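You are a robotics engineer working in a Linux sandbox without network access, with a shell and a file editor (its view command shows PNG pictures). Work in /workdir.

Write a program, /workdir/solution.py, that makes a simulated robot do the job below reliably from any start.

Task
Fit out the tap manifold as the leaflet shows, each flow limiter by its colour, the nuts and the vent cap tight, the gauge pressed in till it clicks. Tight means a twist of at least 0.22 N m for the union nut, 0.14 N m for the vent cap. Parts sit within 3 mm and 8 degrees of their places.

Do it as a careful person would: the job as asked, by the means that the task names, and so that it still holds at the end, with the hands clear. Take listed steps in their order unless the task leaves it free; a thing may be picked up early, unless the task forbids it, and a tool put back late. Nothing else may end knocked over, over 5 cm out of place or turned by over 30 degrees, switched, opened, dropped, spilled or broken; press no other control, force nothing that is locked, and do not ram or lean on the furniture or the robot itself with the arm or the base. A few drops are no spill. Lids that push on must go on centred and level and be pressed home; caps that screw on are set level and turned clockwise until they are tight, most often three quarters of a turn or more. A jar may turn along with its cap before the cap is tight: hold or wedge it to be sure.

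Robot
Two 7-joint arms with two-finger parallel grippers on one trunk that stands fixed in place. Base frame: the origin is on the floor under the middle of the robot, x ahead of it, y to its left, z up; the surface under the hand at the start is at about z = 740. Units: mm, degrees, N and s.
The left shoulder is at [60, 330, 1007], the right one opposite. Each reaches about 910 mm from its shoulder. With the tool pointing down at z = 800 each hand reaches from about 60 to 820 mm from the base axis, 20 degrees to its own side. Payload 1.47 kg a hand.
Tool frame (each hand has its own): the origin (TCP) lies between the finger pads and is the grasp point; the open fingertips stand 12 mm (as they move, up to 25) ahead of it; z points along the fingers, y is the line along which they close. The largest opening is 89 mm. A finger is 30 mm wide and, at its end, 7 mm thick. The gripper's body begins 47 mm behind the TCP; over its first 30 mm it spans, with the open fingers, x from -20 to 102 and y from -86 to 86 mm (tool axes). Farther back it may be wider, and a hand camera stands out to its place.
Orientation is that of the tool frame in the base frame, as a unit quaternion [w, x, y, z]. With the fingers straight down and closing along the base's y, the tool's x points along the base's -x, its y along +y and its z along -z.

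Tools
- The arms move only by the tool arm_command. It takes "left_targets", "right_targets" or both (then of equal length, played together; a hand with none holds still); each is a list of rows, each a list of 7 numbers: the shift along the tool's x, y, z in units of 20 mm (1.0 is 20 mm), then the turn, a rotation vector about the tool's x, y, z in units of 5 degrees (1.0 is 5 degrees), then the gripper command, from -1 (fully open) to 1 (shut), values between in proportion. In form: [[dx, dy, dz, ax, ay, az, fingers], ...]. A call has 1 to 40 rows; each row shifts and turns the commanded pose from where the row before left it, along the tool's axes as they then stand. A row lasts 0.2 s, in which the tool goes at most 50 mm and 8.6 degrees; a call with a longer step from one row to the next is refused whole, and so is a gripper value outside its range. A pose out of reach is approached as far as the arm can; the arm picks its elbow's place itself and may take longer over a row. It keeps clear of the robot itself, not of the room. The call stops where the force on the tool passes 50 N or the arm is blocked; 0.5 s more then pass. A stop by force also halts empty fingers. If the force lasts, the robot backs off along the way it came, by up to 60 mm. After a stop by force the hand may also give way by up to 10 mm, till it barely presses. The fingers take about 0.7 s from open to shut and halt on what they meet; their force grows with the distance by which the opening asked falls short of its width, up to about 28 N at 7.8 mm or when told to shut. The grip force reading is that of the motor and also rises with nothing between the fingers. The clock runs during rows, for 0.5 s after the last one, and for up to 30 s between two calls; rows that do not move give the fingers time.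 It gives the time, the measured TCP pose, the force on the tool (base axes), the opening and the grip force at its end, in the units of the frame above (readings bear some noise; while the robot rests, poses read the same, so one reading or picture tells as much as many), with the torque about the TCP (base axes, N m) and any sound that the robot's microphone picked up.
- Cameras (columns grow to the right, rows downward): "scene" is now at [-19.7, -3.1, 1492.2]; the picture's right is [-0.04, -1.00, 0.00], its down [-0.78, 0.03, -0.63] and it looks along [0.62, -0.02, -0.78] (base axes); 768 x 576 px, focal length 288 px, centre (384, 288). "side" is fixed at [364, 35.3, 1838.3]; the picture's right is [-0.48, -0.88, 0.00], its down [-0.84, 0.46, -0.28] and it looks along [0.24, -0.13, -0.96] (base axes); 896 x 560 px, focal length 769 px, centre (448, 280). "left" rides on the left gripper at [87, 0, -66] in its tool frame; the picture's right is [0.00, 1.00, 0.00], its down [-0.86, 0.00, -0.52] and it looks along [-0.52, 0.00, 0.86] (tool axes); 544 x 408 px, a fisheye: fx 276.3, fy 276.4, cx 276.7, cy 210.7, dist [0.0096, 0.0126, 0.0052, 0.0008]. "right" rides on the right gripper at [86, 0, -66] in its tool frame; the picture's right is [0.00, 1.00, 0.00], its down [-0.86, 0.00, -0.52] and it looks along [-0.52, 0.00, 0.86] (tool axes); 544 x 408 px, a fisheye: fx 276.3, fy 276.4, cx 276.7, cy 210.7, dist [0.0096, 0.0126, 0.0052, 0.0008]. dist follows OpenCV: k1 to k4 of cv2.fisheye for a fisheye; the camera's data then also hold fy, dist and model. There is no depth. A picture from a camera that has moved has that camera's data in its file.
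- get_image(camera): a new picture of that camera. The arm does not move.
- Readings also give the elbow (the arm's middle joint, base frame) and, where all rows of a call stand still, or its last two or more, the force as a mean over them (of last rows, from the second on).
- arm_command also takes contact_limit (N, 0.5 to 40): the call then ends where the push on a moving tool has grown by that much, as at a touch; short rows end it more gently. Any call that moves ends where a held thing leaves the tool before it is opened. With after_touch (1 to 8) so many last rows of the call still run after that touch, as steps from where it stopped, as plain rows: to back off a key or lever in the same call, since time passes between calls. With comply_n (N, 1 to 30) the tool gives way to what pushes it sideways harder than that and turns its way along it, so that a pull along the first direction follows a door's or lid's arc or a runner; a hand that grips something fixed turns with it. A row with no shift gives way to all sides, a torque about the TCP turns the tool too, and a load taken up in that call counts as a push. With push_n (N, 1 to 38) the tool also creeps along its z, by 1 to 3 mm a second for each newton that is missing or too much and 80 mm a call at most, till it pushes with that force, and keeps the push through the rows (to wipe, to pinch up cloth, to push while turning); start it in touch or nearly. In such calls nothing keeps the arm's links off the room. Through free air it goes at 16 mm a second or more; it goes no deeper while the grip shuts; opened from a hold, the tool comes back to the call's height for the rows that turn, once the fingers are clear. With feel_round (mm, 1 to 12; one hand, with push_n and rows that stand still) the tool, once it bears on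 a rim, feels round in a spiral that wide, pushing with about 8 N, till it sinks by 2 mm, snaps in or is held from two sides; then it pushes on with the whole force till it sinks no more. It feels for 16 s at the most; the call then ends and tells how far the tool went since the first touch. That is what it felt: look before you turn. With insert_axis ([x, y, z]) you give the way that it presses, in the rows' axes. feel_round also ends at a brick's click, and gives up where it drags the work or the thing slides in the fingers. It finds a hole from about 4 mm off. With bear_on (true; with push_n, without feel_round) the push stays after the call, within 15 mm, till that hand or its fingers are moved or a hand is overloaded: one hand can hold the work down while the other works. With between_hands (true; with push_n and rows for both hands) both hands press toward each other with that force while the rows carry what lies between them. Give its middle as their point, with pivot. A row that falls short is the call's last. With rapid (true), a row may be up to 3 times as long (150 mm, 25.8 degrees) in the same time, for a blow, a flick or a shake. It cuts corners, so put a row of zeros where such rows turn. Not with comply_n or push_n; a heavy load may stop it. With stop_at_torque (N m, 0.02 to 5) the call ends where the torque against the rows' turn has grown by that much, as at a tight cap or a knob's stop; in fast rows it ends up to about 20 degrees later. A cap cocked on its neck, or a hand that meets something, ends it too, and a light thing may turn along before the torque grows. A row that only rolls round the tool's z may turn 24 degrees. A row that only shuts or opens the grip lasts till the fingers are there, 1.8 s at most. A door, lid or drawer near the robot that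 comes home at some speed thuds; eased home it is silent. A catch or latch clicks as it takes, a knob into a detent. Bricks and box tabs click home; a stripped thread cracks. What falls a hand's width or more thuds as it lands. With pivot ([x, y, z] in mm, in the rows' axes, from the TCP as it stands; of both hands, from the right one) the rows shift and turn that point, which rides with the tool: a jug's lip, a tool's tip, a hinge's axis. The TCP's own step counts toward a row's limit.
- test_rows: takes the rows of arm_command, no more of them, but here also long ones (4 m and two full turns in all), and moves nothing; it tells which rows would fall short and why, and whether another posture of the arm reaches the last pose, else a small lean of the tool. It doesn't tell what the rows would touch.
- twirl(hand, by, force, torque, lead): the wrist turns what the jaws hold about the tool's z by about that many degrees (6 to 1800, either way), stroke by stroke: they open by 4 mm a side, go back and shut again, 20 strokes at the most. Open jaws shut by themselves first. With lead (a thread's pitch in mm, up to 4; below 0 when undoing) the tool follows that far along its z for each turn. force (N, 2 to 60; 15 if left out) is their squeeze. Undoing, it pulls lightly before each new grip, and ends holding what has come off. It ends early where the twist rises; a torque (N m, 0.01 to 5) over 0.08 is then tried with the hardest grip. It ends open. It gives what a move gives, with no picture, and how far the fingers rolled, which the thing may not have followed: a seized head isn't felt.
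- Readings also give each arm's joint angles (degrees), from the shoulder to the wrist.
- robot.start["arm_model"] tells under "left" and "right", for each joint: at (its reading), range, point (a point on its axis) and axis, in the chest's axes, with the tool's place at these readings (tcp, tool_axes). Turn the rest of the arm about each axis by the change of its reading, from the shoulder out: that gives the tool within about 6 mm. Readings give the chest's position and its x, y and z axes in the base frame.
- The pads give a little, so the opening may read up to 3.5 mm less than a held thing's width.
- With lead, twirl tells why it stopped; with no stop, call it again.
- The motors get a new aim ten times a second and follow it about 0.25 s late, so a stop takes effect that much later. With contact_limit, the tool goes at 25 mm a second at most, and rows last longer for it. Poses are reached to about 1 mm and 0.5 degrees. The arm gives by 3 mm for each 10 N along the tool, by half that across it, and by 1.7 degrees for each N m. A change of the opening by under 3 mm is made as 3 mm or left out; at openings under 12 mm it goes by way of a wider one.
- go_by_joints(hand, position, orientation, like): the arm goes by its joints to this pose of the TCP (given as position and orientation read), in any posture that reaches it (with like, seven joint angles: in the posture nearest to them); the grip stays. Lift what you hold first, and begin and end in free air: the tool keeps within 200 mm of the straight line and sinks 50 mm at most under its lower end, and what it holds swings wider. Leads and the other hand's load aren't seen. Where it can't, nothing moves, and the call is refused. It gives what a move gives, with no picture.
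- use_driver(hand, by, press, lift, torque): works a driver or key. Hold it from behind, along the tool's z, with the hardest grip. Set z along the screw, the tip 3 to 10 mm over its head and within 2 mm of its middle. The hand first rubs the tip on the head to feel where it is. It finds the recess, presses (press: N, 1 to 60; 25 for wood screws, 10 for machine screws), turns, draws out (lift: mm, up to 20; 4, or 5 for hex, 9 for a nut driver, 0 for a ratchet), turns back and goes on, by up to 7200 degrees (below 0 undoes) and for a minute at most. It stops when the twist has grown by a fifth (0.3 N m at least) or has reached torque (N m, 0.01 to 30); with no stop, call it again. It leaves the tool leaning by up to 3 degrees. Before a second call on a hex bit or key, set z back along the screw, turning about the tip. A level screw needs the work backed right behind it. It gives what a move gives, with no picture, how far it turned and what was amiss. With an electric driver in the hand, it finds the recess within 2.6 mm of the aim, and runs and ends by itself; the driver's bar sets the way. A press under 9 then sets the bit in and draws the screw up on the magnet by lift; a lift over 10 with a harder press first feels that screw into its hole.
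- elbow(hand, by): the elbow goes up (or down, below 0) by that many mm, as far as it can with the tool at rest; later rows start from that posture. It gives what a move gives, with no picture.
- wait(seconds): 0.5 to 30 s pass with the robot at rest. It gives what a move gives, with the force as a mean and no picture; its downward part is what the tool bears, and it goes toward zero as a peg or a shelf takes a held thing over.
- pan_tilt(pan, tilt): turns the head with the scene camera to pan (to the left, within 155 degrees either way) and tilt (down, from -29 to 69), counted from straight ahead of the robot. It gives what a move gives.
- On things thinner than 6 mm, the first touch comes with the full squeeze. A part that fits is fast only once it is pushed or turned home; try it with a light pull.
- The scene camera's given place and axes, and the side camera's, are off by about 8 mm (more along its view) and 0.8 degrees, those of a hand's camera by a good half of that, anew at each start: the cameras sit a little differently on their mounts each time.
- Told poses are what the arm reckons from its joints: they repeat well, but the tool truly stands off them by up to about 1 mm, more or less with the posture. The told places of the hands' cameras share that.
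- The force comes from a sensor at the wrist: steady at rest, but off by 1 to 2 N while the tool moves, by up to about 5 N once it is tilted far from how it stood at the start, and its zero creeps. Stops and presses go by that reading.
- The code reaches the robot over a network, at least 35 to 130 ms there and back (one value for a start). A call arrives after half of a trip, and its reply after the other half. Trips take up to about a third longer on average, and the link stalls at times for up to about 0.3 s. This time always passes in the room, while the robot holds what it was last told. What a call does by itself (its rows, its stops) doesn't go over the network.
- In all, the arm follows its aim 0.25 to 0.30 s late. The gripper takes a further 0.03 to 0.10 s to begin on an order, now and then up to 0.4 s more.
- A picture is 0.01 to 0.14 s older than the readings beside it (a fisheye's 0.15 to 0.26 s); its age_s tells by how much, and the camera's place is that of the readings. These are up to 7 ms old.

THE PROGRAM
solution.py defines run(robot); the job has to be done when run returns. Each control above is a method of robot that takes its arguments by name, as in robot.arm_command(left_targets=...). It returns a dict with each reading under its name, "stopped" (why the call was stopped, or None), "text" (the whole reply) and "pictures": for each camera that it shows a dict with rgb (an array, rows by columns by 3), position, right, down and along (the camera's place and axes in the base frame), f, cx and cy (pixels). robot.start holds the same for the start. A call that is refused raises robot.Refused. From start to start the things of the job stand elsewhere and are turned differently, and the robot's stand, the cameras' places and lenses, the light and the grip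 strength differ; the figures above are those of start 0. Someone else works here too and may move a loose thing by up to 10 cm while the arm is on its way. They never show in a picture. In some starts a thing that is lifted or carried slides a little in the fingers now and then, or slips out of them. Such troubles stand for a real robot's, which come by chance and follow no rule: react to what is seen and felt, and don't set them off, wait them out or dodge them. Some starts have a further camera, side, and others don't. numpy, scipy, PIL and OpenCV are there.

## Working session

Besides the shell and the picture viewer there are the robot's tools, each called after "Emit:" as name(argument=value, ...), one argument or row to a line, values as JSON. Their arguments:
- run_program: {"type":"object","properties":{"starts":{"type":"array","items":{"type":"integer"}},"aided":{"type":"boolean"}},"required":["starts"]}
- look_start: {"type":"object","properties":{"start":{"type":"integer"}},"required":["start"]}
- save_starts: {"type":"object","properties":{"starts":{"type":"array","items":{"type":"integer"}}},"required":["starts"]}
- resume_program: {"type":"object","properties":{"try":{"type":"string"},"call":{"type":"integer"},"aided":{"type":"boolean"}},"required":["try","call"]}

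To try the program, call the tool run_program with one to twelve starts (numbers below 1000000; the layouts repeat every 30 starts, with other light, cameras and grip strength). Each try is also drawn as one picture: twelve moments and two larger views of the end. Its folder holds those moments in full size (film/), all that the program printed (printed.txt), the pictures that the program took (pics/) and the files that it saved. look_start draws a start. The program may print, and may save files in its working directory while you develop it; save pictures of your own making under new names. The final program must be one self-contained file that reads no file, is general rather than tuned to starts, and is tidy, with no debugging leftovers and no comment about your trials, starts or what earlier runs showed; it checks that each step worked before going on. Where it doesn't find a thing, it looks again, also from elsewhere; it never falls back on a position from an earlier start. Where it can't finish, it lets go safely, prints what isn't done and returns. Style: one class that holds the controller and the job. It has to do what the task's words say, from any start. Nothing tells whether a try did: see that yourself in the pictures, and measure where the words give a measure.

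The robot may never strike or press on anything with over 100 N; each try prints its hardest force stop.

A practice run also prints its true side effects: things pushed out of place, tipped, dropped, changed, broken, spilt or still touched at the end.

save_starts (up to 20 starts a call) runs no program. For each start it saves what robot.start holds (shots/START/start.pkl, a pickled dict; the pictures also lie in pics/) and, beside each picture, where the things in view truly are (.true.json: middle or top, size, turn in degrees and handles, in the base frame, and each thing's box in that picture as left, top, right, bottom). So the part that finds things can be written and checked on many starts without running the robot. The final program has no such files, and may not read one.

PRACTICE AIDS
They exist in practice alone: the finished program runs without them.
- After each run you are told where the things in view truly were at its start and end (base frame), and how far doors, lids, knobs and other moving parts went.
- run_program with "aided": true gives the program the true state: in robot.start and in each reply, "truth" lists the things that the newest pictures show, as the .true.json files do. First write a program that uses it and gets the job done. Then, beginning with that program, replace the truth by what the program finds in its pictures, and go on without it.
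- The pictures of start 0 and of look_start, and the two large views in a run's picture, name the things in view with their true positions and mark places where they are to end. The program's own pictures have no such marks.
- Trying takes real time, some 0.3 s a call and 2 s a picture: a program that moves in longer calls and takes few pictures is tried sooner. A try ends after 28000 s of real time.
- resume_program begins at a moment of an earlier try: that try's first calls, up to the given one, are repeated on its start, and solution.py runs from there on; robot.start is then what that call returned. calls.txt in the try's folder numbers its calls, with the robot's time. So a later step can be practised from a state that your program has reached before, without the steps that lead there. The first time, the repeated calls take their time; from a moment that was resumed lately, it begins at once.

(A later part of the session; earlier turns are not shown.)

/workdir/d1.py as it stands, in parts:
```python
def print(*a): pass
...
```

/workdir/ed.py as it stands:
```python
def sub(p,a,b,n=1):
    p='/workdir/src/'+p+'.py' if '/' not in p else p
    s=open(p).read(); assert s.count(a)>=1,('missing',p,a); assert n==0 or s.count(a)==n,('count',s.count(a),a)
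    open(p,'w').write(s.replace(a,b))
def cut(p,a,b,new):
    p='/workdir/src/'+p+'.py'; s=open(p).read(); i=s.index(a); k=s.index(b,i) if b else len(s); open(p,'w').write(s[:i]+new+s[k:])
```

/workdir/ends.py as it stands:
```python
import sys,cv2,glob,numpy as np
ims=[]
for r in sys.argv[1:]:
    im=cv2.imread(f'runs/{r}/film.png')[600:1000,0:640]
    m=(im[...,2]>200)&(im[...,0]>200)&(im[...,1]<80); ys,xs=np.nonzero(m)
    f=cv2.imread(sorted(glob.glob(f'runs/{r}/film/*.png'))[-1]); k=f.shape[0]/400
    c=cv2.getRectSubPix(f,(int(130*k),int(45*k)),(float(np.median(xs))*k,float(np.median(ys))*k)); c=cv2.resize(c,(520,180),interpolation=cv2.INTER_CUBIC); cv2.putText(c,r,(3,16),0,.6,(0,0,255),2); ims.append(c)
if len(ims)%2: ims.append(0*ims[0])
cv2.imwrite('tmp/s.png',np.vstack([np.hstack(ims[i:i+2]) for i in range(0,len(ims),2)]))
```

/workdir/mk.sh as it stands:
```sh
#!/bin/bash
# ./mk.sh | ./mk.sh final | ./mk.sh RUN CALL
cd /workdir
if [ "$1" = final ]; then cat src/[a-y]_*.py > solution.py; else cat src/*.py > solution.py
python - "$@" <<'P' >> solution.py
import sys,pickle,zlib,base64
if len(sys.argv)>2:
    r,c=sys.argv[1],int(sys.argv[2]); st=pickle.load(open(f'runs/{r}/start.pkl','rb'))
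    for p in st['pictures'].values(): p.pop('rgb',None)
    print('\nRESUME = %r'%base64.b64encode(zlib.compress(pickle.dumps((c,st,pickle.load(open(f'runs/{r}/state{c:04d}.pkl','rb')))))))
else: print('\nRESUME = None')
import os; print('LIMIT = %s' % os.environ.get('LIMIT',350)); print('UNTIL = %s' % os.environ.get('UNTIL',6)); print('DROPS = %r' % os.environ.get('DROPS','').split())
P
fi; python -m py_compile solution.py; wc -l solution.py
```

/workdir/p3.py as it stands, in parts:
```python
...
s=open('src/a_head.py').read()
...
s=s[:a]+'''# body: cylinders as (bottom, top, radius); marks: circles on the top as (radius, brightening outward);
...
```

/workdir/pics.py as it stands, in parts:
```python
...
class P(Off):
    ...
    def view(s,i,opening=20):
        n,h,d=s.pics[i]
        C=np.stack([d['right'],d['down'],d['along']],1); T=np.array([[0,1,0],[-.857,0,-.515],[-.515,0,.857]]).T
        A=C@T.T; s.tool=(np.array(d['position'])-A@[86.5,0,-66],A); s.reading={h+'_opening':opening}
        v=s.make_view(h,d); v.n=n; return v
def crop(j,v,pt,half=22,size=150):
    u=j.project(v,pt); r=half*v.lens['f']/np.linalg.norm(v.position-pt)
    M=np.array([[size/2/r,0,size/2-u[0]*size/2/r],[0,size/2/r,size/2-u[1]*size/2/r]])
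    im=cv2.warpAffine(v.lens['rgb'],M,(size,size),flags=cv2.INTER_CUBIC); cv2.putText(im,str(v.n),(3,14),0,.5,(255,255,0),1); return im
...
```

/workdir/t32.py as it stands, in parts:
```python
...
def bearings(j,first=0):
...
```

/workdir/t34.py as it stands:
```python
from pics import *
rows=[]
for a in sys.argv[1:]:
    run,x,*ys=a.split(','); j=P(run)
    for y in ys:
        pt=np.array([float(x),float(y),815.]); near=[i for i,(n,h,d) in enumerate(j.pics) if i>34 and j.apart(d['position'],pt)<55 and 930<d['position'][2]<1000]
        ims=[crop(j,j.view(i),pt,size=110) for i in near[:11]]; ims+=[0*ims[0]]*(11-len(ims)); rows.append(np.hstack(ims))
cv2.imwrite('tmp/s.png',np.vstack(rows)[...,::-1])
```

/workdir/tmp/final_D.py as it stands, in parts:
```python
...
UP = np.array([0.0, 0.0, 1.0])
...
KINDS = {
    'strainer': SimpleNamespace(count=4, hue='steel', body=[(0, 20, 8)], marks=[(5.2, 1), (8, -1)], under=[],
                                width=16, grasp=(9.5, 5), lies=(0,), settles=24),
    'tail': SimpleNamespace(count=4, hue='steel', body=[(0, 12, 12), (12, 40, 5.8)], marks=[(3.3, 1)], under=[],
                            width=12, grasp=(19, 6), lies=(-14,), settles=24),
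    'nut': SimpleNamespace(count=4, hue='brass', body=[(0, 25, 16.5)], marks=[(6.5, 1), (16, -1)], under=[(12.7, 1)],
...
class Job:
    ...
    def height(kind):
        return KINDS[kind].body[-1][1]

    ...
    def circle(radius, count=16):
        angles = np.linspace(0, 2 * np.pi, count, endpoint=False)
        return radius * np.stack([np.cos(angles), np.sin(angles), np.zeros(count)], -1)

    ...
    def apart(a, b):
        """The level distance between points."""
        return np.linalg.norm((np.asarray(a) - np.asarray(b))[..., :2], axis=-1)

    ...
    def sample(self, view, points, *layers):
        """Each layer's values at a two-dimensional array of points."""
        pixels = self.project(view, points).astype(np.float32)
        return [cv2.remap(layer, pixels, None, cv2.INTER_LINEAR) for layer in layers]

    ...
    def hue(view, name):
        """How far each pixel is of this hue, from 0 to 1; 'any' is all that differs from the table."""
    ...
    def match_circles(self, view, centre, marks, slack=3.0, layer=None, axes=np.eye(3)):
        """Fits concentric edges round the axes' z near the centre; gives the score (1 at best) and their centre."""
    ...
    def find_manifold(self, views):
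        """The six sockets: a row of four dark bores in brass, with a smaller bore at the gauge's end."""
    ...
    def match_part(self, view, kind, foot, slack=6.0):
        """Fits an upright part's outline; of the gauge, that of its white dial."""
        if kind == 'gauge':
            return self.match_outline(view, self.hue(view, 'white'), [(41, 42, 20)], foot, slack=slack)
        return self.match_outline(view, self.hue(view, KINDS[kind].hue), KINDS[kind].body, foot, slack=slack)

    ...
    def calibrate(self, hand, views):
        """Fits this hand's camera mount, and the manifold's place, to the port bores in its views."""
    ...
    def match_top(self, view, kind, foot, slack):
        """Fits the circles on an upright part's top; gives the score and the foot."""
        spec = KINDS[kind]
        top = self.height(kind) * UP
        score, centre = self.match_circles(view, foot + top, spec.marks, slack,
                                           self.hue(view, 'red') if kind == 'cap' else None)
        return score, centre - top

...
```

View /workdir/tmp/s.png

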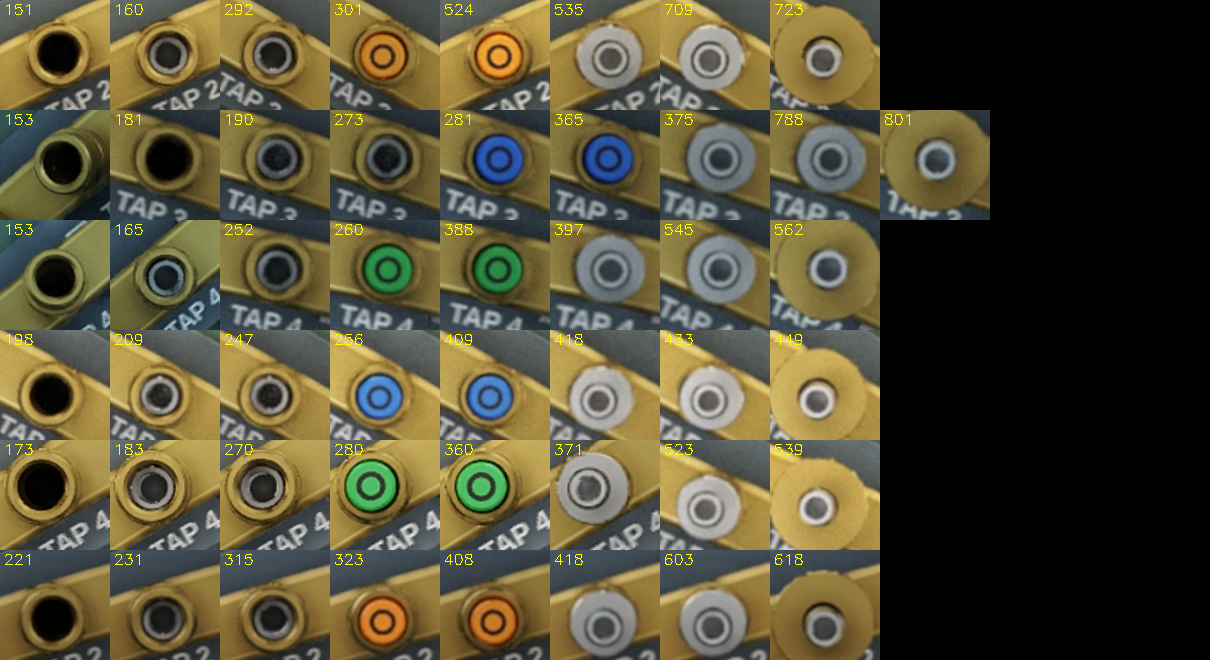

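View /workdir/tmp/e.png

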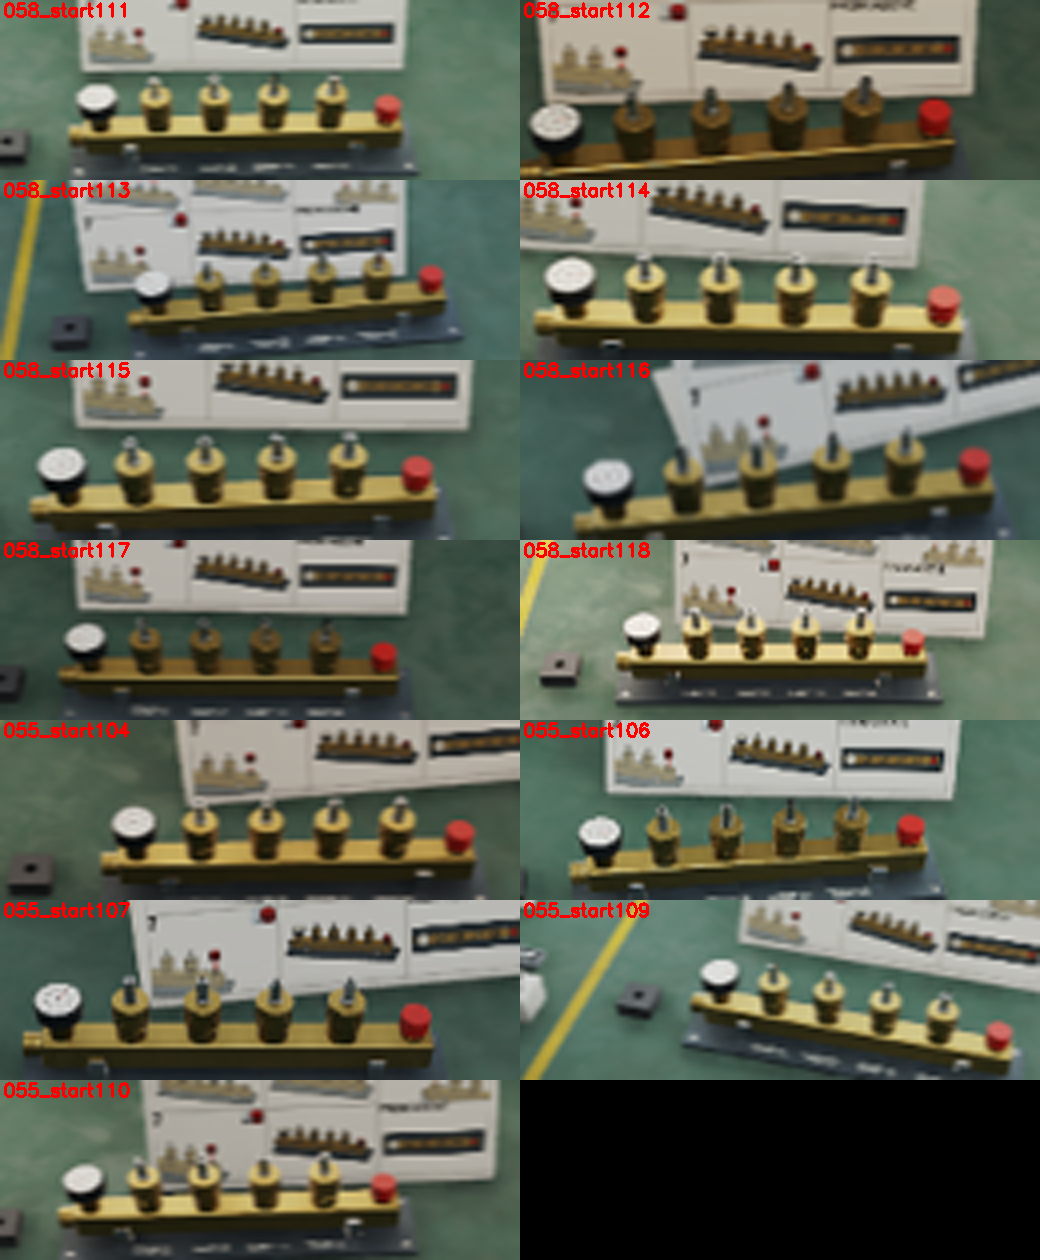

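Emit:
run_program(
  starts=[119,150,151,152,183,184,135,131],
  aided=false,
)

```text
start 119: the program ran to its end; ended at 1436 s after 936 calls; force stops 0; side effects: none; picture: runs/059_start119/film.png
truly, at the start (base frame, mm): mesh strainer middle [561.0, 123.0, 750.0], turned 108.0 degrees; green flow limiter middle [574.0, -95.0, 748.0], turned -1.0 degrees; hose tail middle [570.0, 178.0, 760.0], turned -172.0 degrees; mesh strainer middle [604.0, 241.0, 750.0], turned -28.0 degrees; orange flow limiter middle [386.0, -166.0, 748.0], turned 136.0 degrees; hose tail middle [508.0, 218.0, 760.0], turned -71.0 degrees; mesh strainer middle [482.0, 270.0, 750.0], turned -94.0 degrees; blue flow limiter middle [423.0, -119.0, 748.0], turned -124.0 degrees; hose tail middle [514.0, 43.0, 760.0], turned 37.0 degrees; mesh strainer middle [791.0, 54.0, 750.0], turned -81.0 degrees; green flow limiter middle [459.0, -119.0, 748.0], turned -98.0 degrees; hose tail middle [469.0, -31.0, 760.0], turned -13.0 degrees; union nut middle [572.0, 59.0, 752.0], turned -152.0 degrees; union nut middle [587.0, -30.0, 752.0], turned 114.0 degrees; union nut middle [583.0, -178.0, 752.0], turned -73.0 degrees; union nut middle [582.0, -273.0, 752.0], turned -118.0 degrees
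truly, at the end (base frame, mm): mesh strainer middle [686.0, -23.0, 801.0], turned 104.0 degrees; green flow limiter middle [686.0, 110.0, 819.0], turned 17.0 degrees; hose tail middle [685.0, 110.0, 838.0], turned 168.0 degrees; mesh strainer middle [686.0, 43.0, 801.0], turned -54.0 degrees; orange flow limiter middle [686.0, 44.0, 819.0], turned 173.0 degrees; hose tail middle [686.0, 44.0, 838.0], turned -78.0 degrees; blue flow limiter middle [686.0, -22.0, 819.0], turned -103.0 degrees; hose tail middle [687.0, -22.0, 838.0], turned 38.0 degrees; mesh strainer middle [686.0, -89.0, 801.0], turned -93.0 degrees; green flow limiter middle [686.0, -89.0, 819.0], turned -103.0 degrees; hose tail middle [686.0, -89.0, 838.0], turned -30.0 degrees; union nut middle [686.0, 109.0, 821.0], turned -154.0 degrees; union nut middle [686.0, 43.0, 821.0], turned 105.0 degrees; union nut middle [686.0, -23.0, 821.0], turned -78.0 degrees; union nut middle [686.0, -89.0, 821.0], turned -113.0 degrees; pressure gauge middle [686.0, 175.0, 813.0], turned -130.0 degrees
Setback: the tail is not as it was
The manifold is fitted out.

start 150: the program ran to its end; ended at 1529 s after 984 calls; force stops 0; side effects: none; picture: runs/059_start150/film.png
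truly, at the start (base frame, mm): mesh strainer middle [586.0, -69.0, 750.0], turned 119.0 degrees; green flow limiter middle [485.0, -173.0, 748.0], turned 85.0 degrees; hose tail middle [754.0, 159.0, 760.0], turned -25.0 degrees; mesh strainer middle [594.0, -207.0, 750.0], turned 133.0 degrees; orange flow limiter middle [432.0, -389.0, 748.0], turned 28.0 degrees; hose tail middle [432.0, 67.0, 760.0], turned 142.0 degrees; mesh strainer middle [767.0, 5.0, 750.0], turned -124.0 degrees; blue flow limiter middle [384.0, -225.0, 748.0], turned -61.0 degrees; hose tail middle [581.0, 284.0, 760.0], turned 44.0 degrees; mesh strainer middle [592.0, 29.0, 750.0], turned -68.0 degrees; green flow limiter middle [500.0, -376.0, 748.0], turned -174.0 degrees; hose tail middle [495.0, 56.0, 760.0], turned -52.0 degrees; union nut middle [586.0, -118.0, 752.0], turned -61.0 degrees; union nut middle [578.0, -252.0, 752.0], turned 178.0 degrees; union nut middle [584.0, -338.0, 752.0], turned 165.0 degrees; union nut middle [691.0, -440.0, 752.0], turned -161.0 degrees
truly, at the end (base frame, mm): mesh strainer middle [686.0, -123.0, 801.0], turned 78.0 degrees; green flow limiter middle [686.0, 9.0, 819.0], turned 108.0 degrees; hose tail middle [686.0, -57.0, 838.0], turned -41.0 degrees; mesh strainer middle [686.0, -189.0, 801.0], turned 129.0 degrees; hose tail middle [685.0, -123.0, 838.0], turned 115.0 degrees; mesh strainer middle [686.0, -57.0, 801.0], turned -123.0 degrees; hose tail middle [686.0, 10.0, 838.0], turned 45.0 degrees; mesh strainer middle [687.0, 9.0, 801.0], turned -59.0 degrees; green flow limiter middle [686.0, -189.0, 819.0], turned -155.0 degrees; hose tail middle [686.0, -189.0, 838.0], turned -84.0 degrees; union nut middle [686.0, 9.0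, 821.0], turned -59.0 degrees; union nut middle [686.0, -57.0, 821.0], turned 179.0 degrees; union nut middle [686.0, -123.0, 821.0], turned 174.0 degrees; union nut middle [686.0, -189.0, 821.0], turned -150.0 degrees; pressure gauge middle [686.0, 75.0, 813.0], turned -95.0 degrees; vent cap middle [686.0, -255.0, 807.0], turned -69.0 degrees
Setback: the blue is not as it was
Setback: the blue is not as it was
Setback: the tail is not as it was
The manifold is fitted out.

start 151: the program ran to its end; ended at 1440 s after 942 calls; force stops 0; side effects: none; picture: runs/059_start151/film.png
truly, at the start (base frame, mm): mesh strainer middle [603.0, 45.0, 750.0], turned -102.0 degrees; green flow limiter middle [457.0, -143.0, 748.0], turned 142.0 degrees; hose tail middle [614.0, 374.0, 760.0], turned -94.0 degrees; mesh strainer middle [781.0, 414.0, 750.0], turned -51.0 degrees; orange flow limiter middle [631.0, -372.0, 748.0], turned -50.0 degrees; hose tail middle [458.0, 355.0, 760.0], turned 39.0 degrees; mesh strainer middle [739.0, 232.0, 750.0], turned 13.0 degrees; blue flow limiter middle [454.0, -103.0, 748.0], turned 99.0 degrees; hose tail middle [571.0, 360.0, 760.0], turned -89.0 degrees; mesh strainer middle [553.0, 263.0, 750.0], turned -176.0 degrees; green flow limiter middle [513.0, -174.0, 748.0], turned -15.0 degrees; hose tail middle [524.0, 66.0, 760.0], turned 30.0 degrees; union nut middle [543.0, -45.0, 752.0], turned -174.0 degrees; union nut middle [583.0, -148.0, 752.0], turned 173.0 degrees; union nut middle [698.0, -279.0, 752.0], turned -18.0 degrees; union nut middle [570.0, -212.0, 752.0], turned -96.0 degrees
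truly, at the end (base frame, mm): mesh strainer middle [686.0, -88.0, 801.0], turned -120.0 degrees; green flow limiter middle [686.0, 109.0, 819.0], turned 173.0 degrees; hose tail middle [686.0, 109.0, 838.0], turned -119.0 degrees; mesh strainer middle [686.0, 109.0, 801.0], turned -83.0 degrees; orange flow limiter middle [686.0, 44.0, 819.0], turned -13.0 degrees; hose tail middle [685.0, -23.0, 838.0], turned 5.0 degrees; mesh strainer middle [686.0, -23.0, 801.0], turned -54.0 degrees; blue flow limiter middle [686.0, -23.0, 819.0], turned 117.0 degrees; hose tail middle [685.0, 44.0, 838.0], turned -119.0 degrees; mesh strainer middle [686.0, 43.0, 801.0], turned 163.0 degrees; green flow limiter middle [685.0, -89.0, 819.0], turned -13.0 degrees; hose tail middle [685.0, -88.0, 838.0], turned 10.0 degrees; union nut middle [686.0, 109.0, 821.0], turned -168.0 degrees; union nut middle [686.0, 43.0, 821.0], turned 161.0 degrees; union nut middle [686.0, -89.0, 821.0], turned -49.0 degrees; union nut middle [686.0, -23.0, 821.0], turned -89.0 degrees
Setback: the fingers did not get hold of the green
The manifold is fitted out.

start 152: the program ran to its end; ended at 1651 s after 1090 calls; force stops 0; side effects: none; picture: runs/059_start152/film.png
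truly, at the start (base frame, mm): mesh strainer middle [573.0, 203.0, 750.0], turned -109.0 degrees; green flow limiter middle [515.0, -168.0, 748.0], turned 128.0 degrees; hose tail middle [550.0, 64.0, 760.0], turned -85.0 degrees; mesh strainer middle [407.0, 99.0, 750.0], turned 165.0 degrees; orange flow limiter middle [578.0, -341.0, 748.0], turned -147.0 degrees; hose tail middle [351.0, 302.0, 760.0], turned 50.0 degrees; mesh strainer middle [454.0, -12.0, 750.0], turned 5.0 degrees; blue flow limiter middle [512.0, -127.0, 748.0], turned -107.0 degrees; hose tail middle [749.0, 264.0, 760.0], turned 75.0 degrees; mesh strainer middle [416.0, 1.0, 750.0], turned -135.0 degrees; green flow limiter middle [653.0, -300.0, 748.0], turned 67.0 degrees; hose tail middle [597.0, -39.0, 760.0], turned -174.0 degrees; union nut middle [538.0, -53.0, 752.0], turned -90.0 degrees; union nut middle [593.0, -165.0, 752.0], turned -55.0 degrees; union nut middle [685.0, -357.0, 752.0], turned 159.0 degrees; union nut middle [674.0, -437.0, 752.0], turned -47.0 degrees
truly, at the end (base frame, mm): mesh strainer middle [686.0, 109.0, 801.0], turned -129.0 degrees; green flow limiter middle [685.0, 109.0, 819.0], turned -168.0 degrees; hose tail middle [685.0, -23.0, 838.0], turned -98.0 degrees; mesh strainer middle [686.0, 43.0, 801.0], turned 145.0 degrees; orange flow limiter middle [686.0, 43.0, 819.0], turned 177.0 degrees; hose tail middle [685.0, 109.0, 838.0], turned 21.0 degrees; mesh strainer middle [686.0, -89.0, 801.0], turned -10.0 degrees; blue flow limiter middle [686.0, -23.0, 819.0], turned -91.0 degrees; hose tail middle [685.0, 43.0, 838.0], turned 59.0 degrees; mesh strainer middle [686.0, -23.0, 801.0], turned -93.0 degrees; green flow limiter middle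 [686.0, -89.0, 819.0], turned 85.0 degrees; hose tail middle [685.0, -89.0, 838.0], turned 178.0 degrees; union nut middle [686.0, 109.0, 821.0], turned -80.0 degrees; union nut middle [686.0, 43.0, 821.0], turned -44.0 degrees; union nut middle [686.0, -23.0, 821.0], turned 148.0 degrees; union nut middle [686.0, -89.0, 821.0], turned -27.0 degrees
Setback: the strainer is not as it was
Setback: the orange slipped in the fingers
The manifold is fitted out.

start 183: the program ran to its end; ended at 1278 s after 828 calls; force stops 0; side effects: none; picture: runs/059_start183/film.png
truly, at the start (base frame, mm): mesh strainer middle [596.0, 316.0, 750.0], turned 48.0 degrees; green flow limiter middle [451.0, -175.0, 748.0], turned -18.0 degrees; hose tail middle [598.0, 101.0, 760.0], turned 151.0 degrees; mesh strainer middle [600.0, -29.0, 750.0], turned -47.0 degrees; orange flow limiter middle [635.0, -292.0, 748.0], turned -6.0 degrees; hose tail middle [455.0, 8.0, 760.0], turned 22.0 degrees; mesh strainer middle [510.0, 120.0, 750.0], turned -136.0 degrees; blue flow limiter middle [510.0, -223.0, 748.0], turned -13.0 degrees; hose tail middle [768.0, 48.0, 760.0], turned -74.0 degrees; mesh strainer middle [597.0, -121.0, 750.0], turned -157.0 degrees; green flow limiter middle [587.0, -310.0, 748.0], turned 94.0 degrees; hose tail middle [764.0, -142.0, 760.0], turned 76.0 degrees; union nut middle [531.0, -131.0, 752.0], turned -58.0 degrees; union nut middle [585.0, -200.0, 752.0], turned -111.0 degrees; union nut middle [681.0, -299.0, 752.0], turned -88.0 degrees; union nut middle [738.0, -444.0, 752.0], turned -105.0 degrees
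truly, at the end (base frame, mm): mesh strainer middle [686.0, 59.0, 801.0], turned 20.0 degrees; green flow limiter middle [686.0, 58.0, 819.0], turned 11.0 degrees; hose tail middle [685.0, 58.0, 838.0], turned 146.0 degrees; mesh strainer middle [686.0, -73.0, 801.0], turned -52.0 degrees; orange flow limiter middle [685.0, -7.0, 819.0], turned 17.0 degrees; hose tail middle [685.0, -74.0, 838.0], turned 6.0 degrees; mesh strainer middle [686.0, -7.0, 801.0], turned -150.0 degrees; blue flow limiter middle [686.0, -74.0, 819.0], turned -4.0 degrees; hose tail middle [685.0, -7.0, 838.0], turned -82.0 degrees; mesh strainer middle [686.0, -138.0, 801.0], turned -162.0 degrees; green flow limiter middle [686.0, -140.0, 819.0], turned 108.0 degrees; hose tail middle [686.0, -140.0, 838.0], turned 77.0 degrees; union nut middle [686.0, 59.0, 821.0], turned -50.0 degrees; union nut middle [686.0, -7.0, 821.0], turned -108.0 degrees; union nut middle [686.0, -73.0, 821.0], turned -108.0 degrees; union nut middle [686.0, -139.0, 821.0], turned -90.0 degrees
The manifold is fitted out.

start 184: the program ran to its end; ended at 1575 s after 1065 calls; force stops 0; side effects: none; picture: runs/059_start184/film.png
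truly, at the start (base frame, mm): mesh strainer middle [743.0, 107.0, 750.0], turned -41.0 degrees; green flow limiter middle [420.0, 3.0, 748.0], turned 18.0 degrees; hose tail middle [606.0, -23.0, 760.0], turned -92.0 degrees; mesh strainer middle [621.0, 46.0, 750.0], turned -88.0 degrees; orange flow limiter middle [418.0, -192.0, 748.0], turned 160.0 degrees; hose tail middle [530.0, 363.0, 760.0], turned -25.0 degrees; mesh strainer middle [572.0, 204.0, 750.0], turned 21.0 degrees; blue flow limiter middle [506.0, -75.0, 748.0], turned -115.0 degrees; hose tail middle [543.0, 267.0, 760.0], turned -108.0 degrees; mesh strainer middle [583.0, 27.0, 750.0], turned 49.0 degrees; green flow limiter middle [448.0, -105.0, 748.0], turned 75.0 degrees; hose tail middle [774.0, 59.0, 760.0], turned 24.0 degrees; union nut middle [513.0, 66.0, 752.0], turned 38.0 degrees; union nut middle [554.0, -87.0, 752.0], turned 167.0 degrees; union nut middle [551.0, -188.0, 752.0], turned 120.0 degrees; union nut middle [557.0, -276.0, 752.0], turned 58.0 degrees
truly, at the end (base frame, mm): mesh strainer middle [686.0, 93.0, 801.0], turned -56.0 degrees; green flow limiter middle [686.0, 159.0, 819.0], turned 131.0 degrees; hose tail middle [685.0, -38.0, 838.0], turned -98.0 degrees; mesh strainer middle [686.0, 27.0, 801.0], turned -93.0 degrees; orange flow limiter middle [686.0, 94.0, 819.0], turned -165.0 degrees; hose tail middle [686.0, 159.0, 838.0], turned -44.0 degrees; mesh strainer middle [686.0, 159.0, 801.0], turned 18.0 degrees; blue flow limiter middle [686.0, 27.0, 819.0], turned -111.0 degrees; hose tail middle [685.0, 93.0, 838.0], turned -122.0 degrees; mesh strainer middle [686.0, -39.0, 801.0], turned 17.0 degrees; green flow limiter middle [686.0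, -38.0, 819.0], turned 65.0 degrees; hose tail middle [686.0, 28.0, 838.0], turned 20.0 degrees; union nut middle [686.0, 159.0, 821.0], turned 33.0 degrees; union nut middle [686.0, 93.0, 821.0], turned -176.0 degrees; union nut middle [686.0, 27.0, 821.0], turned 123.0 degrees; union nut middle [686.0, -39.0, 821.0], turned 63.0 degrees
Setback: the green slipped in the fingers
Setback: the nut is not as it was
The manifold is fitted out.

start 135: the program ran to its end; ended at 1577 s after 986 calls; force stops 0; side effects: none; picture: runs/059_start135/film.png
truly, at the start (base frame, mm): mesh strainer middle [558.0, 212.0, 750.0], turned 108.0 degrees; green flow limiter middle [425.0, -104.0, 748.0], turned 76.0 degrees; hose tail middle [595.0, 96.0, 760.0], turned -98.0 degrees; mesh strainer middle [595.0, 284.0, 750.0], turned -143.0 degrees; orange flow limiter middle [464.0, -293.0, 748.0], turned -176.0 degrees; hose tail middle [492.0, 102.0, 760.0], turned -177.0 degrees; mesh strainer middle [606.0, 185.0, 750.0], turned 141.0 degrees; blue flow limiter middle [563.0, -144.0, 748.0], turned -111.0 degrees; hose tail middle [426.0, -16.0, 760.0], turned 56.0 degrees; mesh strainer middle [588.0, 13.0, 750.0], turned -83.0 degrees; green flow limiter middle [659.0, -231.0, 748.0], turned -81.0 degrees; hose tail middle [485.0, 297.0, 760.0], turned 89.0 degrees; union nut middle [577.0, -80.0, 752.0], turned -80.0 degrees; union nut middle [513.0, -66.0, 752.0], turned 79.0 degrees; union nut middle [580.0, -259.0, 752.0], turned -178.0 degrees; union nut middle [655.0, -314.0, 752.0], turned -131.0 degrees
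truly, at the end (base frame, mm): mesh strainer middle [686.0, 43.0, 801.0], turned 87.0 degrees; green flow limiter middle [686.0, 110.0, 819.0], turned 106.0 degrees; hose tail middle [686.0, -23.0, 838.0], turned -105.0 degrees; mesh strainer middle [686.0, 109.0, 801.0], turned -162.0 degrees; orange flow limiter middle [686.0, 44.0, 819.0], turned -144.0 degrees; hose tail middle [686.0, 44.0, 838.0], turned 170.0 degrees; mesh strainer middle [686.0, -23.0, 801.0], turned 126.0 degrees; blue flow limiter middle [686.0, -22.0, 819.0], turned -97.0 degrees; hose tail middle [686.0, -89.0, 838.0], turned 23.0 degrees; mesh strainer middle [686.0, -89.0, 801.0], turned -85.0 degrees; green flow limiter middle [686.0, -89.0, 819.0], turned -69.0 degrees; hose tail middle [685.0, 110.0, 838.0], turned 74.0 degrees; union nut middle [686.0, 43.0, 821.0], turned -73.0 degrees; union nut middle [686.0, 109.0, 821.0], turned 74.0 degrees; union nut middle [686.0, -23.0, 821.0], turned -166.0 degrees; union nut middle [686.0, -89.0, 821.0], turned -132.0 degrees
Setback: the tail is not as it was
Setback: the tail is not as it was
Setback: the tail is not as it was
The manifold is fitted out.

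start 131: the program ran to its end; ended at 1510 s after 964 calls; force stops 0; side effects: none; picture: runs/059_start131/film.png
truly, at the start (base frame, mm): mesh strainer middle [673.0, 353.0, 750.0], turned -171.0 degrees; green flow limiter middle [661.0, -234.0, 748.0], turned 48.0 degrees; hose tail middle [665.0, 295.0, 760.0], turned 98.0 degrees; mesh strainer middle [557.0, 122.0, 750.0], turned 75.0 degrees; orange flow limiter middle [532.0, -239.0, 748.0], turned -124.0 degrees; hose tail middle [566.0, -38.0, 760.0], turned -155.0 degrees; mesh strainer middle [611.0, -88.0, 750.0], turned 80.0 degrees; blue flow limiter middle [544.0, -92.0, 748.0], turned -106.0 degrees; hose tail middle [504.0, 172.0, 760.0], turned -77.0 degrees; mesh strainer middle [477.0, 274.0, 750.0], turned -74.0 degrees; green flow limiter middle [481.0, -287.0, 748.0], turned 26.0 degrees; hose tail middle [625.0, -2.0, 760.0], turned -17.0 degrees; union nut middle [574.0, 23.0, 752.0], turned -88.0 degrees; union nut middle [659.0, -53.0, 752.0], turned -166.0 degrees; union nut middle [634.0, -152.0, 752.0], turned 56.0 degrees; union nut middle [778.0, -308.0, 752.0], turned -3.0 degrees
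truly, at the end (base frame, mm): mesh strainer middle [736.0, 109.0, 801.0], turned 162.0 degrees; green flow limiter middle [736.0, 109.0, 819.0], turned 70.0 degrees; hose tail middle [735.0, 109.0, 838.0], turned 82.0 degrees; mesh strainer middle [736.0, -23.0, 801.0], turned 50.0 degrees; orange flow limiter middle [736.0, 43.0, 819.0], turned -100.0 degrees; hose tail middle [737.0, -89.0, 838.0], turned -167.0 degrees; mesh strainer middle [736.0, -89.0, 801.0], turned 87.0 degrees; blue flow limiter middle [736.0, -23.0, 819.0], turned -106.0 degrees; hose tail middle [737.0, 43.0, 838.0], turned -81.0 degrees; green flow limiter middle [737.0, -89.0, 819.0], turned 38.0 degrees; hose tail middle [736.0, -24.0, 838.0], turned -23.0 degrees; union nut middle [736.0, 109.0, 821.0], turned -90.0 degrees; union nut middle [736.0, 43.0, 821.0], turned -172.0 degrees; union nut middle [736.0, -23.0, 821.0], turned 50.0 degrees; union nut middle [736.0, -89.0, 821.0], turned 8.0 degrees; pressure gauge middle [736.0, 175.0, 813.0], turned 100.0 degrees
Setback: the gauge slipped in the fingers
The manifold is fitted out.
```

```bash
cd /workdir; python ends.py 059_start{119,150,151,152,183,184,135,131} && cp tmp/s.png tmp/e.png; python t34.py 059_start119,686,109 059_start150,686,-57,-123 059_start131,736,43; python - <<'P'
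import cv2,numpy as np
a=cv2.imread('tmp/e.png'); b=cv2.imread('tmp/s.png')[:,:1040]; cv2.imwrite('tmp/e.png',np.vstack([a,b]))
P
cat > t35.py <<'P'
from t32 import *
for run,lo,hi in (('059_start135',330,560),('059_start150',230,400)):
    j=P(run); print(run,[(n,h[0],[int(x) for x in d['position']]) for n,h,d in j.pics if lo<n<hi])
P
python t35.py
```

```text
059_start135 [(331, 'l', [655, 69, 872]), (334, 'l', [687, -21, 961]), (343, 'l', [687, -21, 992]), (349, 'r', [494, 102, 915]), (354, 'r', [539, 148, 873]), (357, 'r', [688, 45, 962]), (368, 'r', [688, 43, 993]), (373, 'l', [483, 298, 916]), (378, 'l', [549, 291, 873]), (381, 'l', [687, 111, 962]), (391, 'l', [686, 109, 993]), (396, 'r', [428, -15, 912]), (399, 'r', [427, -15, 949]), (403, 'r', [424, -15, 900]), (412, 'l', [375, 377, 984]), (415, 'l', [457, 373, 1000]), (418, 'l', [593, 370, 1011]), (421, 'l', [732, 366, 1020]), (424, 'l', [731, 199, 1020]), (427, 'l', [592, 189, 1011]), (430, 'l', [454, 177, 999]), (434, 'l', [365, 163, 985]), (437, 'l', [344, -22, 986]), (440, 'l', [441, -3, 999]), (443, 'l', [585, 14, 1011]), (446, 'l', [728, 28, 1020]), (451, 'r', [376, -378, 986]), (454, 'r', [458, -372, 999]), (457, 'r', [594, -370, 1011]), (461, 'r', [732, -366, 1019]), (464, 'r', [731, -197, 1020]), (467, 'r', [592, -189, 1011]), (470, 'r', [454, -178, 999]), (473, 'r', [366, -164, 986]), (476, 'r', [344, 22, 985]), (479, 'r', [440, 5, 1000]), (482, 'r', [585, -14, 1010]), (485, 'r', [729, -27, 1019]), (490, 'r', [335, -5, 899]), (495, 'r', [450, -9, 873]), (499, 'r', [336, 103, 873]), (502, 'r', [222, -8, 873]), (510, 'l', [333, -8, 915]), (513, 'l', [336, -9, 950]), (517, 'l', [334, -9, 899]), (520, 'l', [448, -9, 873]), (526, 'l', [336, 104, 873]), (531, 'l', [222, -9, 872]), (537, 'l', [335, -8, 915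]), (540, 'l', [335, -9, 949]), (547, 'l', [333, -8, 900]), (551, 'l', [448, -10, 873]), (554, 'l', [334, 103, 873]), (559, 'l', [221, -10, 873])]
059_start150 [(235, 'r', [688, -123, 945]), (239, 'r', [502, -374, 891]), (244, 'r', [565, -383, 860]), (248, 'r', [689, -189, 949]), (256, 'r', [688, -189, 961]), (263, 'l', [483, -173, 888]), (268, 'l', [528, -221, 861]), (272, 'l', [687, 8, 949]), (282, 'l', [686, 9, 961]), (287, 'r', [433, -389, 906]), (292, 'r', [496, -398, 861]), (296, 'r', [689, -60, 951]), (304, 'r', [688, -56, 961]), (308, 'r', [386, -224, 997]), (311, 'r', [386, -225, 987]), (316, 'r', [384, -225, 888]), (319, 'r', [499, -225, 860]), (322, 'r', [385, -112, 861]), (325, 'r', [271, -225, 861]), (333, 'r', [387, -226, 995]), (336, 'r', [385, -226, 986]), (340, 'r', [384, -226, 888]), (345, 'r', [498, -225, 860]), (349, 'r', [389, -110, 862]), (352, 'r', [271, -223, 860]), (360, 'r', [385, -224, 905]), (365, 'r', [460, -201, 846]), (368, 'r', [688, -124, 950]), (379, 'r', [688, -122, 963]), (384, 'l', [754, 159, 912]), (389, 'l', [818, 144, 873]), (395, 'l', [687, -56, 962])]
```

View /workdir/tmp/e.png

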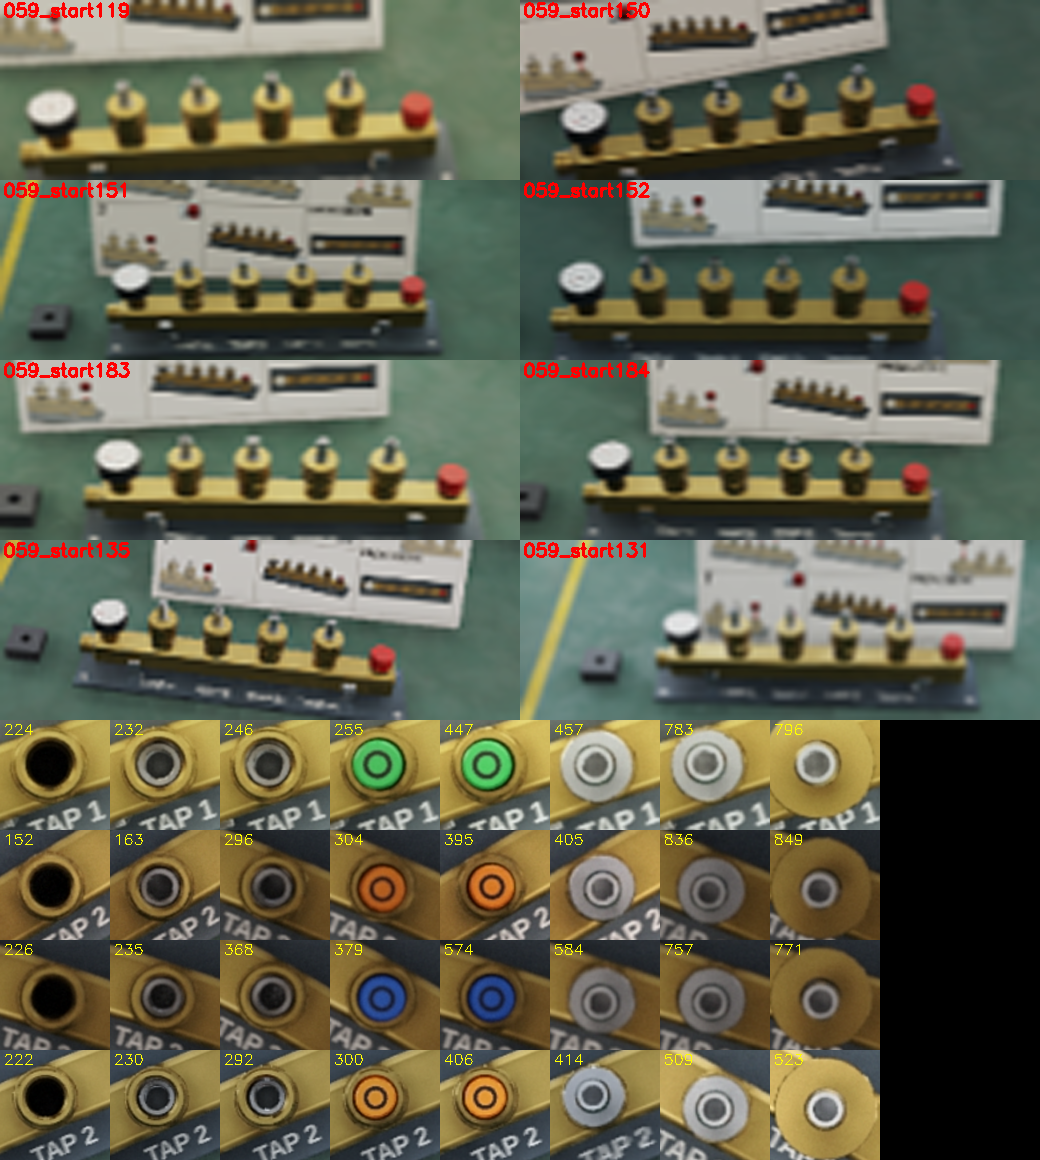

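```bash
cd /workdir && cat > t35.py <<'P'
from t32 import *
rows=[]
for run,kind,foot,ns_ in (('059_start135','tail',(335,-8,740),(490,510,513,537,540,567,570)),('059_start150','blue',(384,-225,740),(308,311,316,333,336,360))):
    j=P(run); bearings(j); foot=np.array(foot,float); row=[]
    print([(n,h[0],[int(x) for x in d['position']]) for n,h,d in j.pics if 558<n<580])
    for i,(n,h,d) in enumerate(j.pics):
        if n in ns_:
            v=j.view(i,KINDS[kind].width+12); o=j.match_part(v,kind,foot,12); print(n,h,o,o and j.match_top(v,kind,o[1],3)); row.append(crop(j,v,foot+j.height(kind)*UP,half=35,size=180))
    rows.append(np.hstack(row+[0*row[0]]*(7-len(row))))
cv2.imwrite('tmp/s.png',np.vstack(rows)[...,::-1])
P
python t35.py
```

```text
[(559, 'l', [221, -10, 873]), (568, 'r', [337, -10, 915]), (573, 'r', [377, 40, 873]), (576, 'r', [688, -88, 961])]
490 right (0.7863637804985046, array([335.86,  -9.45, 740.  ])) (0.44552692770957947, array([335.76,  -9.71, 740.  ]))
510 left (0.8719193339347839, array([334.94,  -8.76, 740.  ])) (0.2810717225074768, array([333.  ,  -6.27, 740.  ]))
513 left (0.8336697220802307, array([334.91,  -8.94, 740.  ])) (0.249917671084404, array([331.92,  -8.82, 740.  ]))
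537 left (0.8759774565696716, array([335.27,  -9.19, 740.  ])) (0.28024402260780334, array([332.75,  -7.17, 740.  ]))
540 left (0.8748283982276917, array([334.91,  -8.94, 740.  ])) (0.2791889011859894, array([331.94,  -8.14, 740.  ]))
[(561, 'r', [688, -188, 992]), (566, 'r', [434, 69, 914]), (571, 'r', [476, 114, 873]), (574, 'r', [686, -123, 961])]
308 right (0.8034431338310242, array([ 385.1 , -225.58,  740.  ])) (0.3117772042751312, array([ 384.55, -225.5 ,  740.  ]))
311 right (0.7993032336235046, array([ 385.07, -225.56,  740.  ])) (0.3209657073020935, array([ 384.63, -225.33,  740.  ]))
316 right (0.8832736015319824, array([ 384.56, -225.96,  740.  ])) (0.48101919889450073, array([ 384.64, -225.93,  740.  ]))
333 right (0.798056423664093, array([ 385.11, -225.57,  740.  ])) (0.3090909719467163, array([ 384.75, -225.23,  740.  ]))
336 right (0.7925366759300232, array([ 385.07, -225.54,  740.  ])) (0.31597089767456055, array([ 384.58, -225.3 ,  740.  ]))
360 right (0.8769057989120483, array([ 384.69, -225.35,  740.  ])) (0.45173394680023193, array([ 384.45, -225.45,  740.  ]))
```

View /workdir/tmp/s.png

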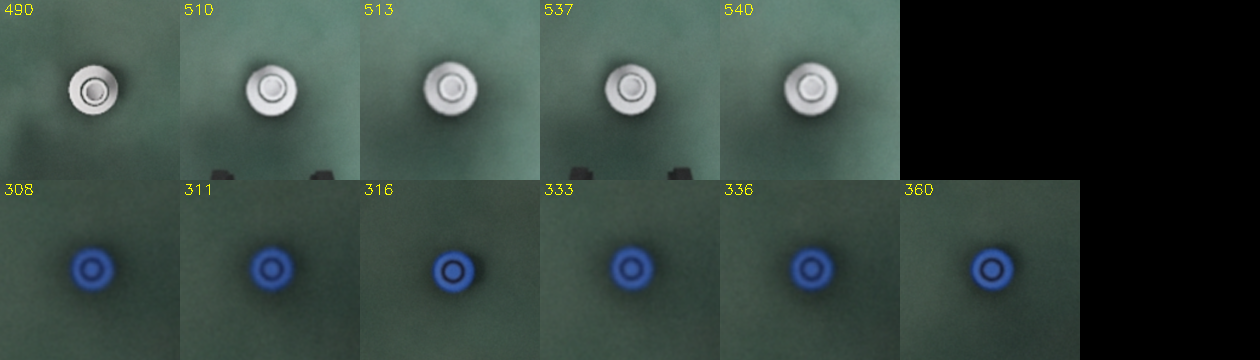

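```bash
cd /workdir && cat > t36.py <<'P'
from t32 import *
for run in sys.argv[1:]:
    run=run.split('/')[-1]; j=P(run); first=29 if run=='054_start102' else 0
    V=[j.view(i) for i in range(first,first+34)]; j.sockets=j.find_manifold(V[:24])
    for h in ('right','left'): j.calibrate(h,V)
    out=[]
    for i,(n,h,d) in enumerate(j.pics):
        if i<first+35: continue
        for s in range(1,5):
            top=j.own_sockets[h][s]+43*UP
            if j.apart(d['position'],top)<12 and 125<d['position'][2]-top[2]<175:
                v=j.view(i); tint=j.sample(v,[top-31*UP+j.circle(9)],j.hue(v,'steel'))[0].mean()
                if tint>0.5: out.append(round(j.match_circles(v,top,[(3.3,1)],2.25)[0],2))
    print(run,len(out),sorted(out)[:4],flush=True)
P
(python t36.py runs/059_* runs/055_* > tmp/a.txt 2>&1 &); python t36.py runs/058_* runs/054_* > tmp/b.txt 2>&1; sleep 8; cat tmp/a.txt tmp/b.txt; grep -h "match_top.* tail " runs/0[34]*_start*/log.txt | sed 's/.*-> (\([0-9.]*\).*/\1/' | sort -n | head -12 | tr '\n' ' '; grep -h "match_top.* tail " runs/0[34]*_start*/log.txt | wc -l
```

```text
059_start119 8 [0.79, 0.79, 0.8, 0.8]
059_start131 8 [0.82, 0.84, 0.85, 0.85]
059_start135 8 [0.64, 0.76, 0.77, 0.77]
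059_start150 8 [0.8, 0.82, 0.82, 0.82]
059_start151 8 [0.79, 0.8, 0.81, 0.82]
059_start152 8 [0.73, 0.74, 0.76, 0.77]
059_start183 8 [0.79, 0.84, 0.84, 0.84]
059_start184 8 [0.78, 0.81, 0.82, 0.82]
055_start103 8 [0.8, 0.81, 0.83, 0.83]
055_start104 8 [0.84, 0.85, 0.85, 0.85]
055_start105 7 [0.81, 0.86, 0.86, 0.86]
055_start106 8 [0.75, 0.76, 0.77, 0.78]
055_start107 8 [0.73, 0.75, 0.76, 0.82]
055_start108 8 [0.79, 0.83, 0.83, 0.84]
055_start109 8 [0.75, 0.81, 0.81, 0.82]
055_start110 8 [0.81, 0.84, 0.85, 0.85]
058_start111 8 [0.82, 0.82, 0.82, 0.83]
058_start112 8 [0.66, 0.7, 0.71, 0.74]
058_start113 8 [0.74, 0.74, 0.8, 0.82]
058_start114 8 [0.82, 0.83, 0.83, 0.84]
058_start115 8 [0.81, 0.82, 0.82, 0.83]
058_start116 8 [0.82, 0.83, 0.83, 0.85]
058_start117 8 [0.65, 0.73, 0.74, 0.75]
058_start118 8 [0.83, 0.85, 0.85, 0.85]
054_start100 8 [0.77, 0.78, 0.8, 0.81]
054_start101 8 [0.79, 0.8, 0.83, 0.84]
054_start102 8 [0.76, 0.77, 0.8, 0.8]
054_start95 8 [0.81, 0.83, 0.85, 0.86]
054_start96 8 [0.8, 0.82, 0.82, 0.83]
054_start97 8 [0.81, 0.81, 0.82, 0.82]
054_start98 8 [0.79, 0.81, 0.83, 0.83]
054_start99 8 [0.8, 0.81, 0.81, 0.82]
  0.37 0.40 0.41 0.43 0.46 0.47 0.49 0.50 0.51 0.51 220
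```

```bash
cd /workdir && python - <<'P'
from ed import sub
sub('h_handling','''        """Looks closely at a part and notes where it stands; tells whether it is there."""
''','''        """Looks closely at a part and notes where it stands; tells whether it is there.

        Where glare or blur hides the circles on its top, a clear outline does for a part that was just examined."""
''')
sub('h_handling','''                if score > 0.35:
                    part.foot = foot
                    return True
''','''                if score > 0.35 or (part is self.examined and outline[0] > 0.7 and height > 135):
                    part.foot = foot if score > 0.35 else outline[1]
                    return True
''')
sub('i_righting','''key=merit)
        self.parts.append(part)
''','''key=merit)
        self.parts.append(part)
        self.examined = part
''')
sub('a_head','self.sockets = self.leaflet = self.colours = self.held = self.placed = None','self.sockets = self.leaflet = self.colours = self.held = self.placed = self.examined = None')
P
sed -n '/def confirm/,/return False/p' src/h_handling.py; awk 'length>120' src/[a-y]_*.py
```

```text
    def confirm(self, part, plan):
        """Looks closely at a part and notes where it stands; tells whether it is there.

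        Where glare or blur hides the circles on its top, a clear outline does for a part that was just examined."""
        top = part.foot + self.height(part.kind) * UP
        for height in (135, 170):
            view = self.look_at(plan.hand, top, plan.yaw, min(plan.tilt, 27), height)
            outline = view and self.match_part(view, part.kind, part.foot, slack=12)
            if outline and outline[0] > 0.35:
                score, foot = self.match_top(view, part.kind, outline[1], 3)
                if score > 0.35 or (part is self.examined and outline[0] > 0.7 and height > 135):
                    part.foot = foot if score > 0.35 else outline[1]
                    return True
        return False
```

```bash
cd /workdir && python - <<'P'
from ed import sub
sub('h_handling',' and outline[0] > 0.7 and height > 135)',' and outline[0] > 0.7)')
P
./mk.sh final; cp solution.py tmp/final_E.py; rm -rf src_059; cp -r src src_059; diff tmp/final_D.py tmp/final_E.py
```

```text
1640 solution.py
97c97
<         self.sockets = self.leaflet = self.colours = self.held = self.placed = None
---
>         self.sockets = self.leaflet = self.colours = self.held = self.placed = self.examined = None
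1039c1039,1041
<         """Looks closely at a part and notes where it stands; tells whether it is there."""
---
>         """Looks closely at a part and notes where it stands; tells whether it is there.
> 
>         Where glare or blur hides the circles on its top, a clear outline does for a part that was just examined."""
1046,1047c1048,1049
<                 if score > 0.35:
<                     part.foot = foot
---
>                 if score > 0.35 or (part is self.examined and outline[0] > 0.7):
>                     part.foot = foot if score > 0.35 else outline[1]
1404a1407
>         self.examined = part
```

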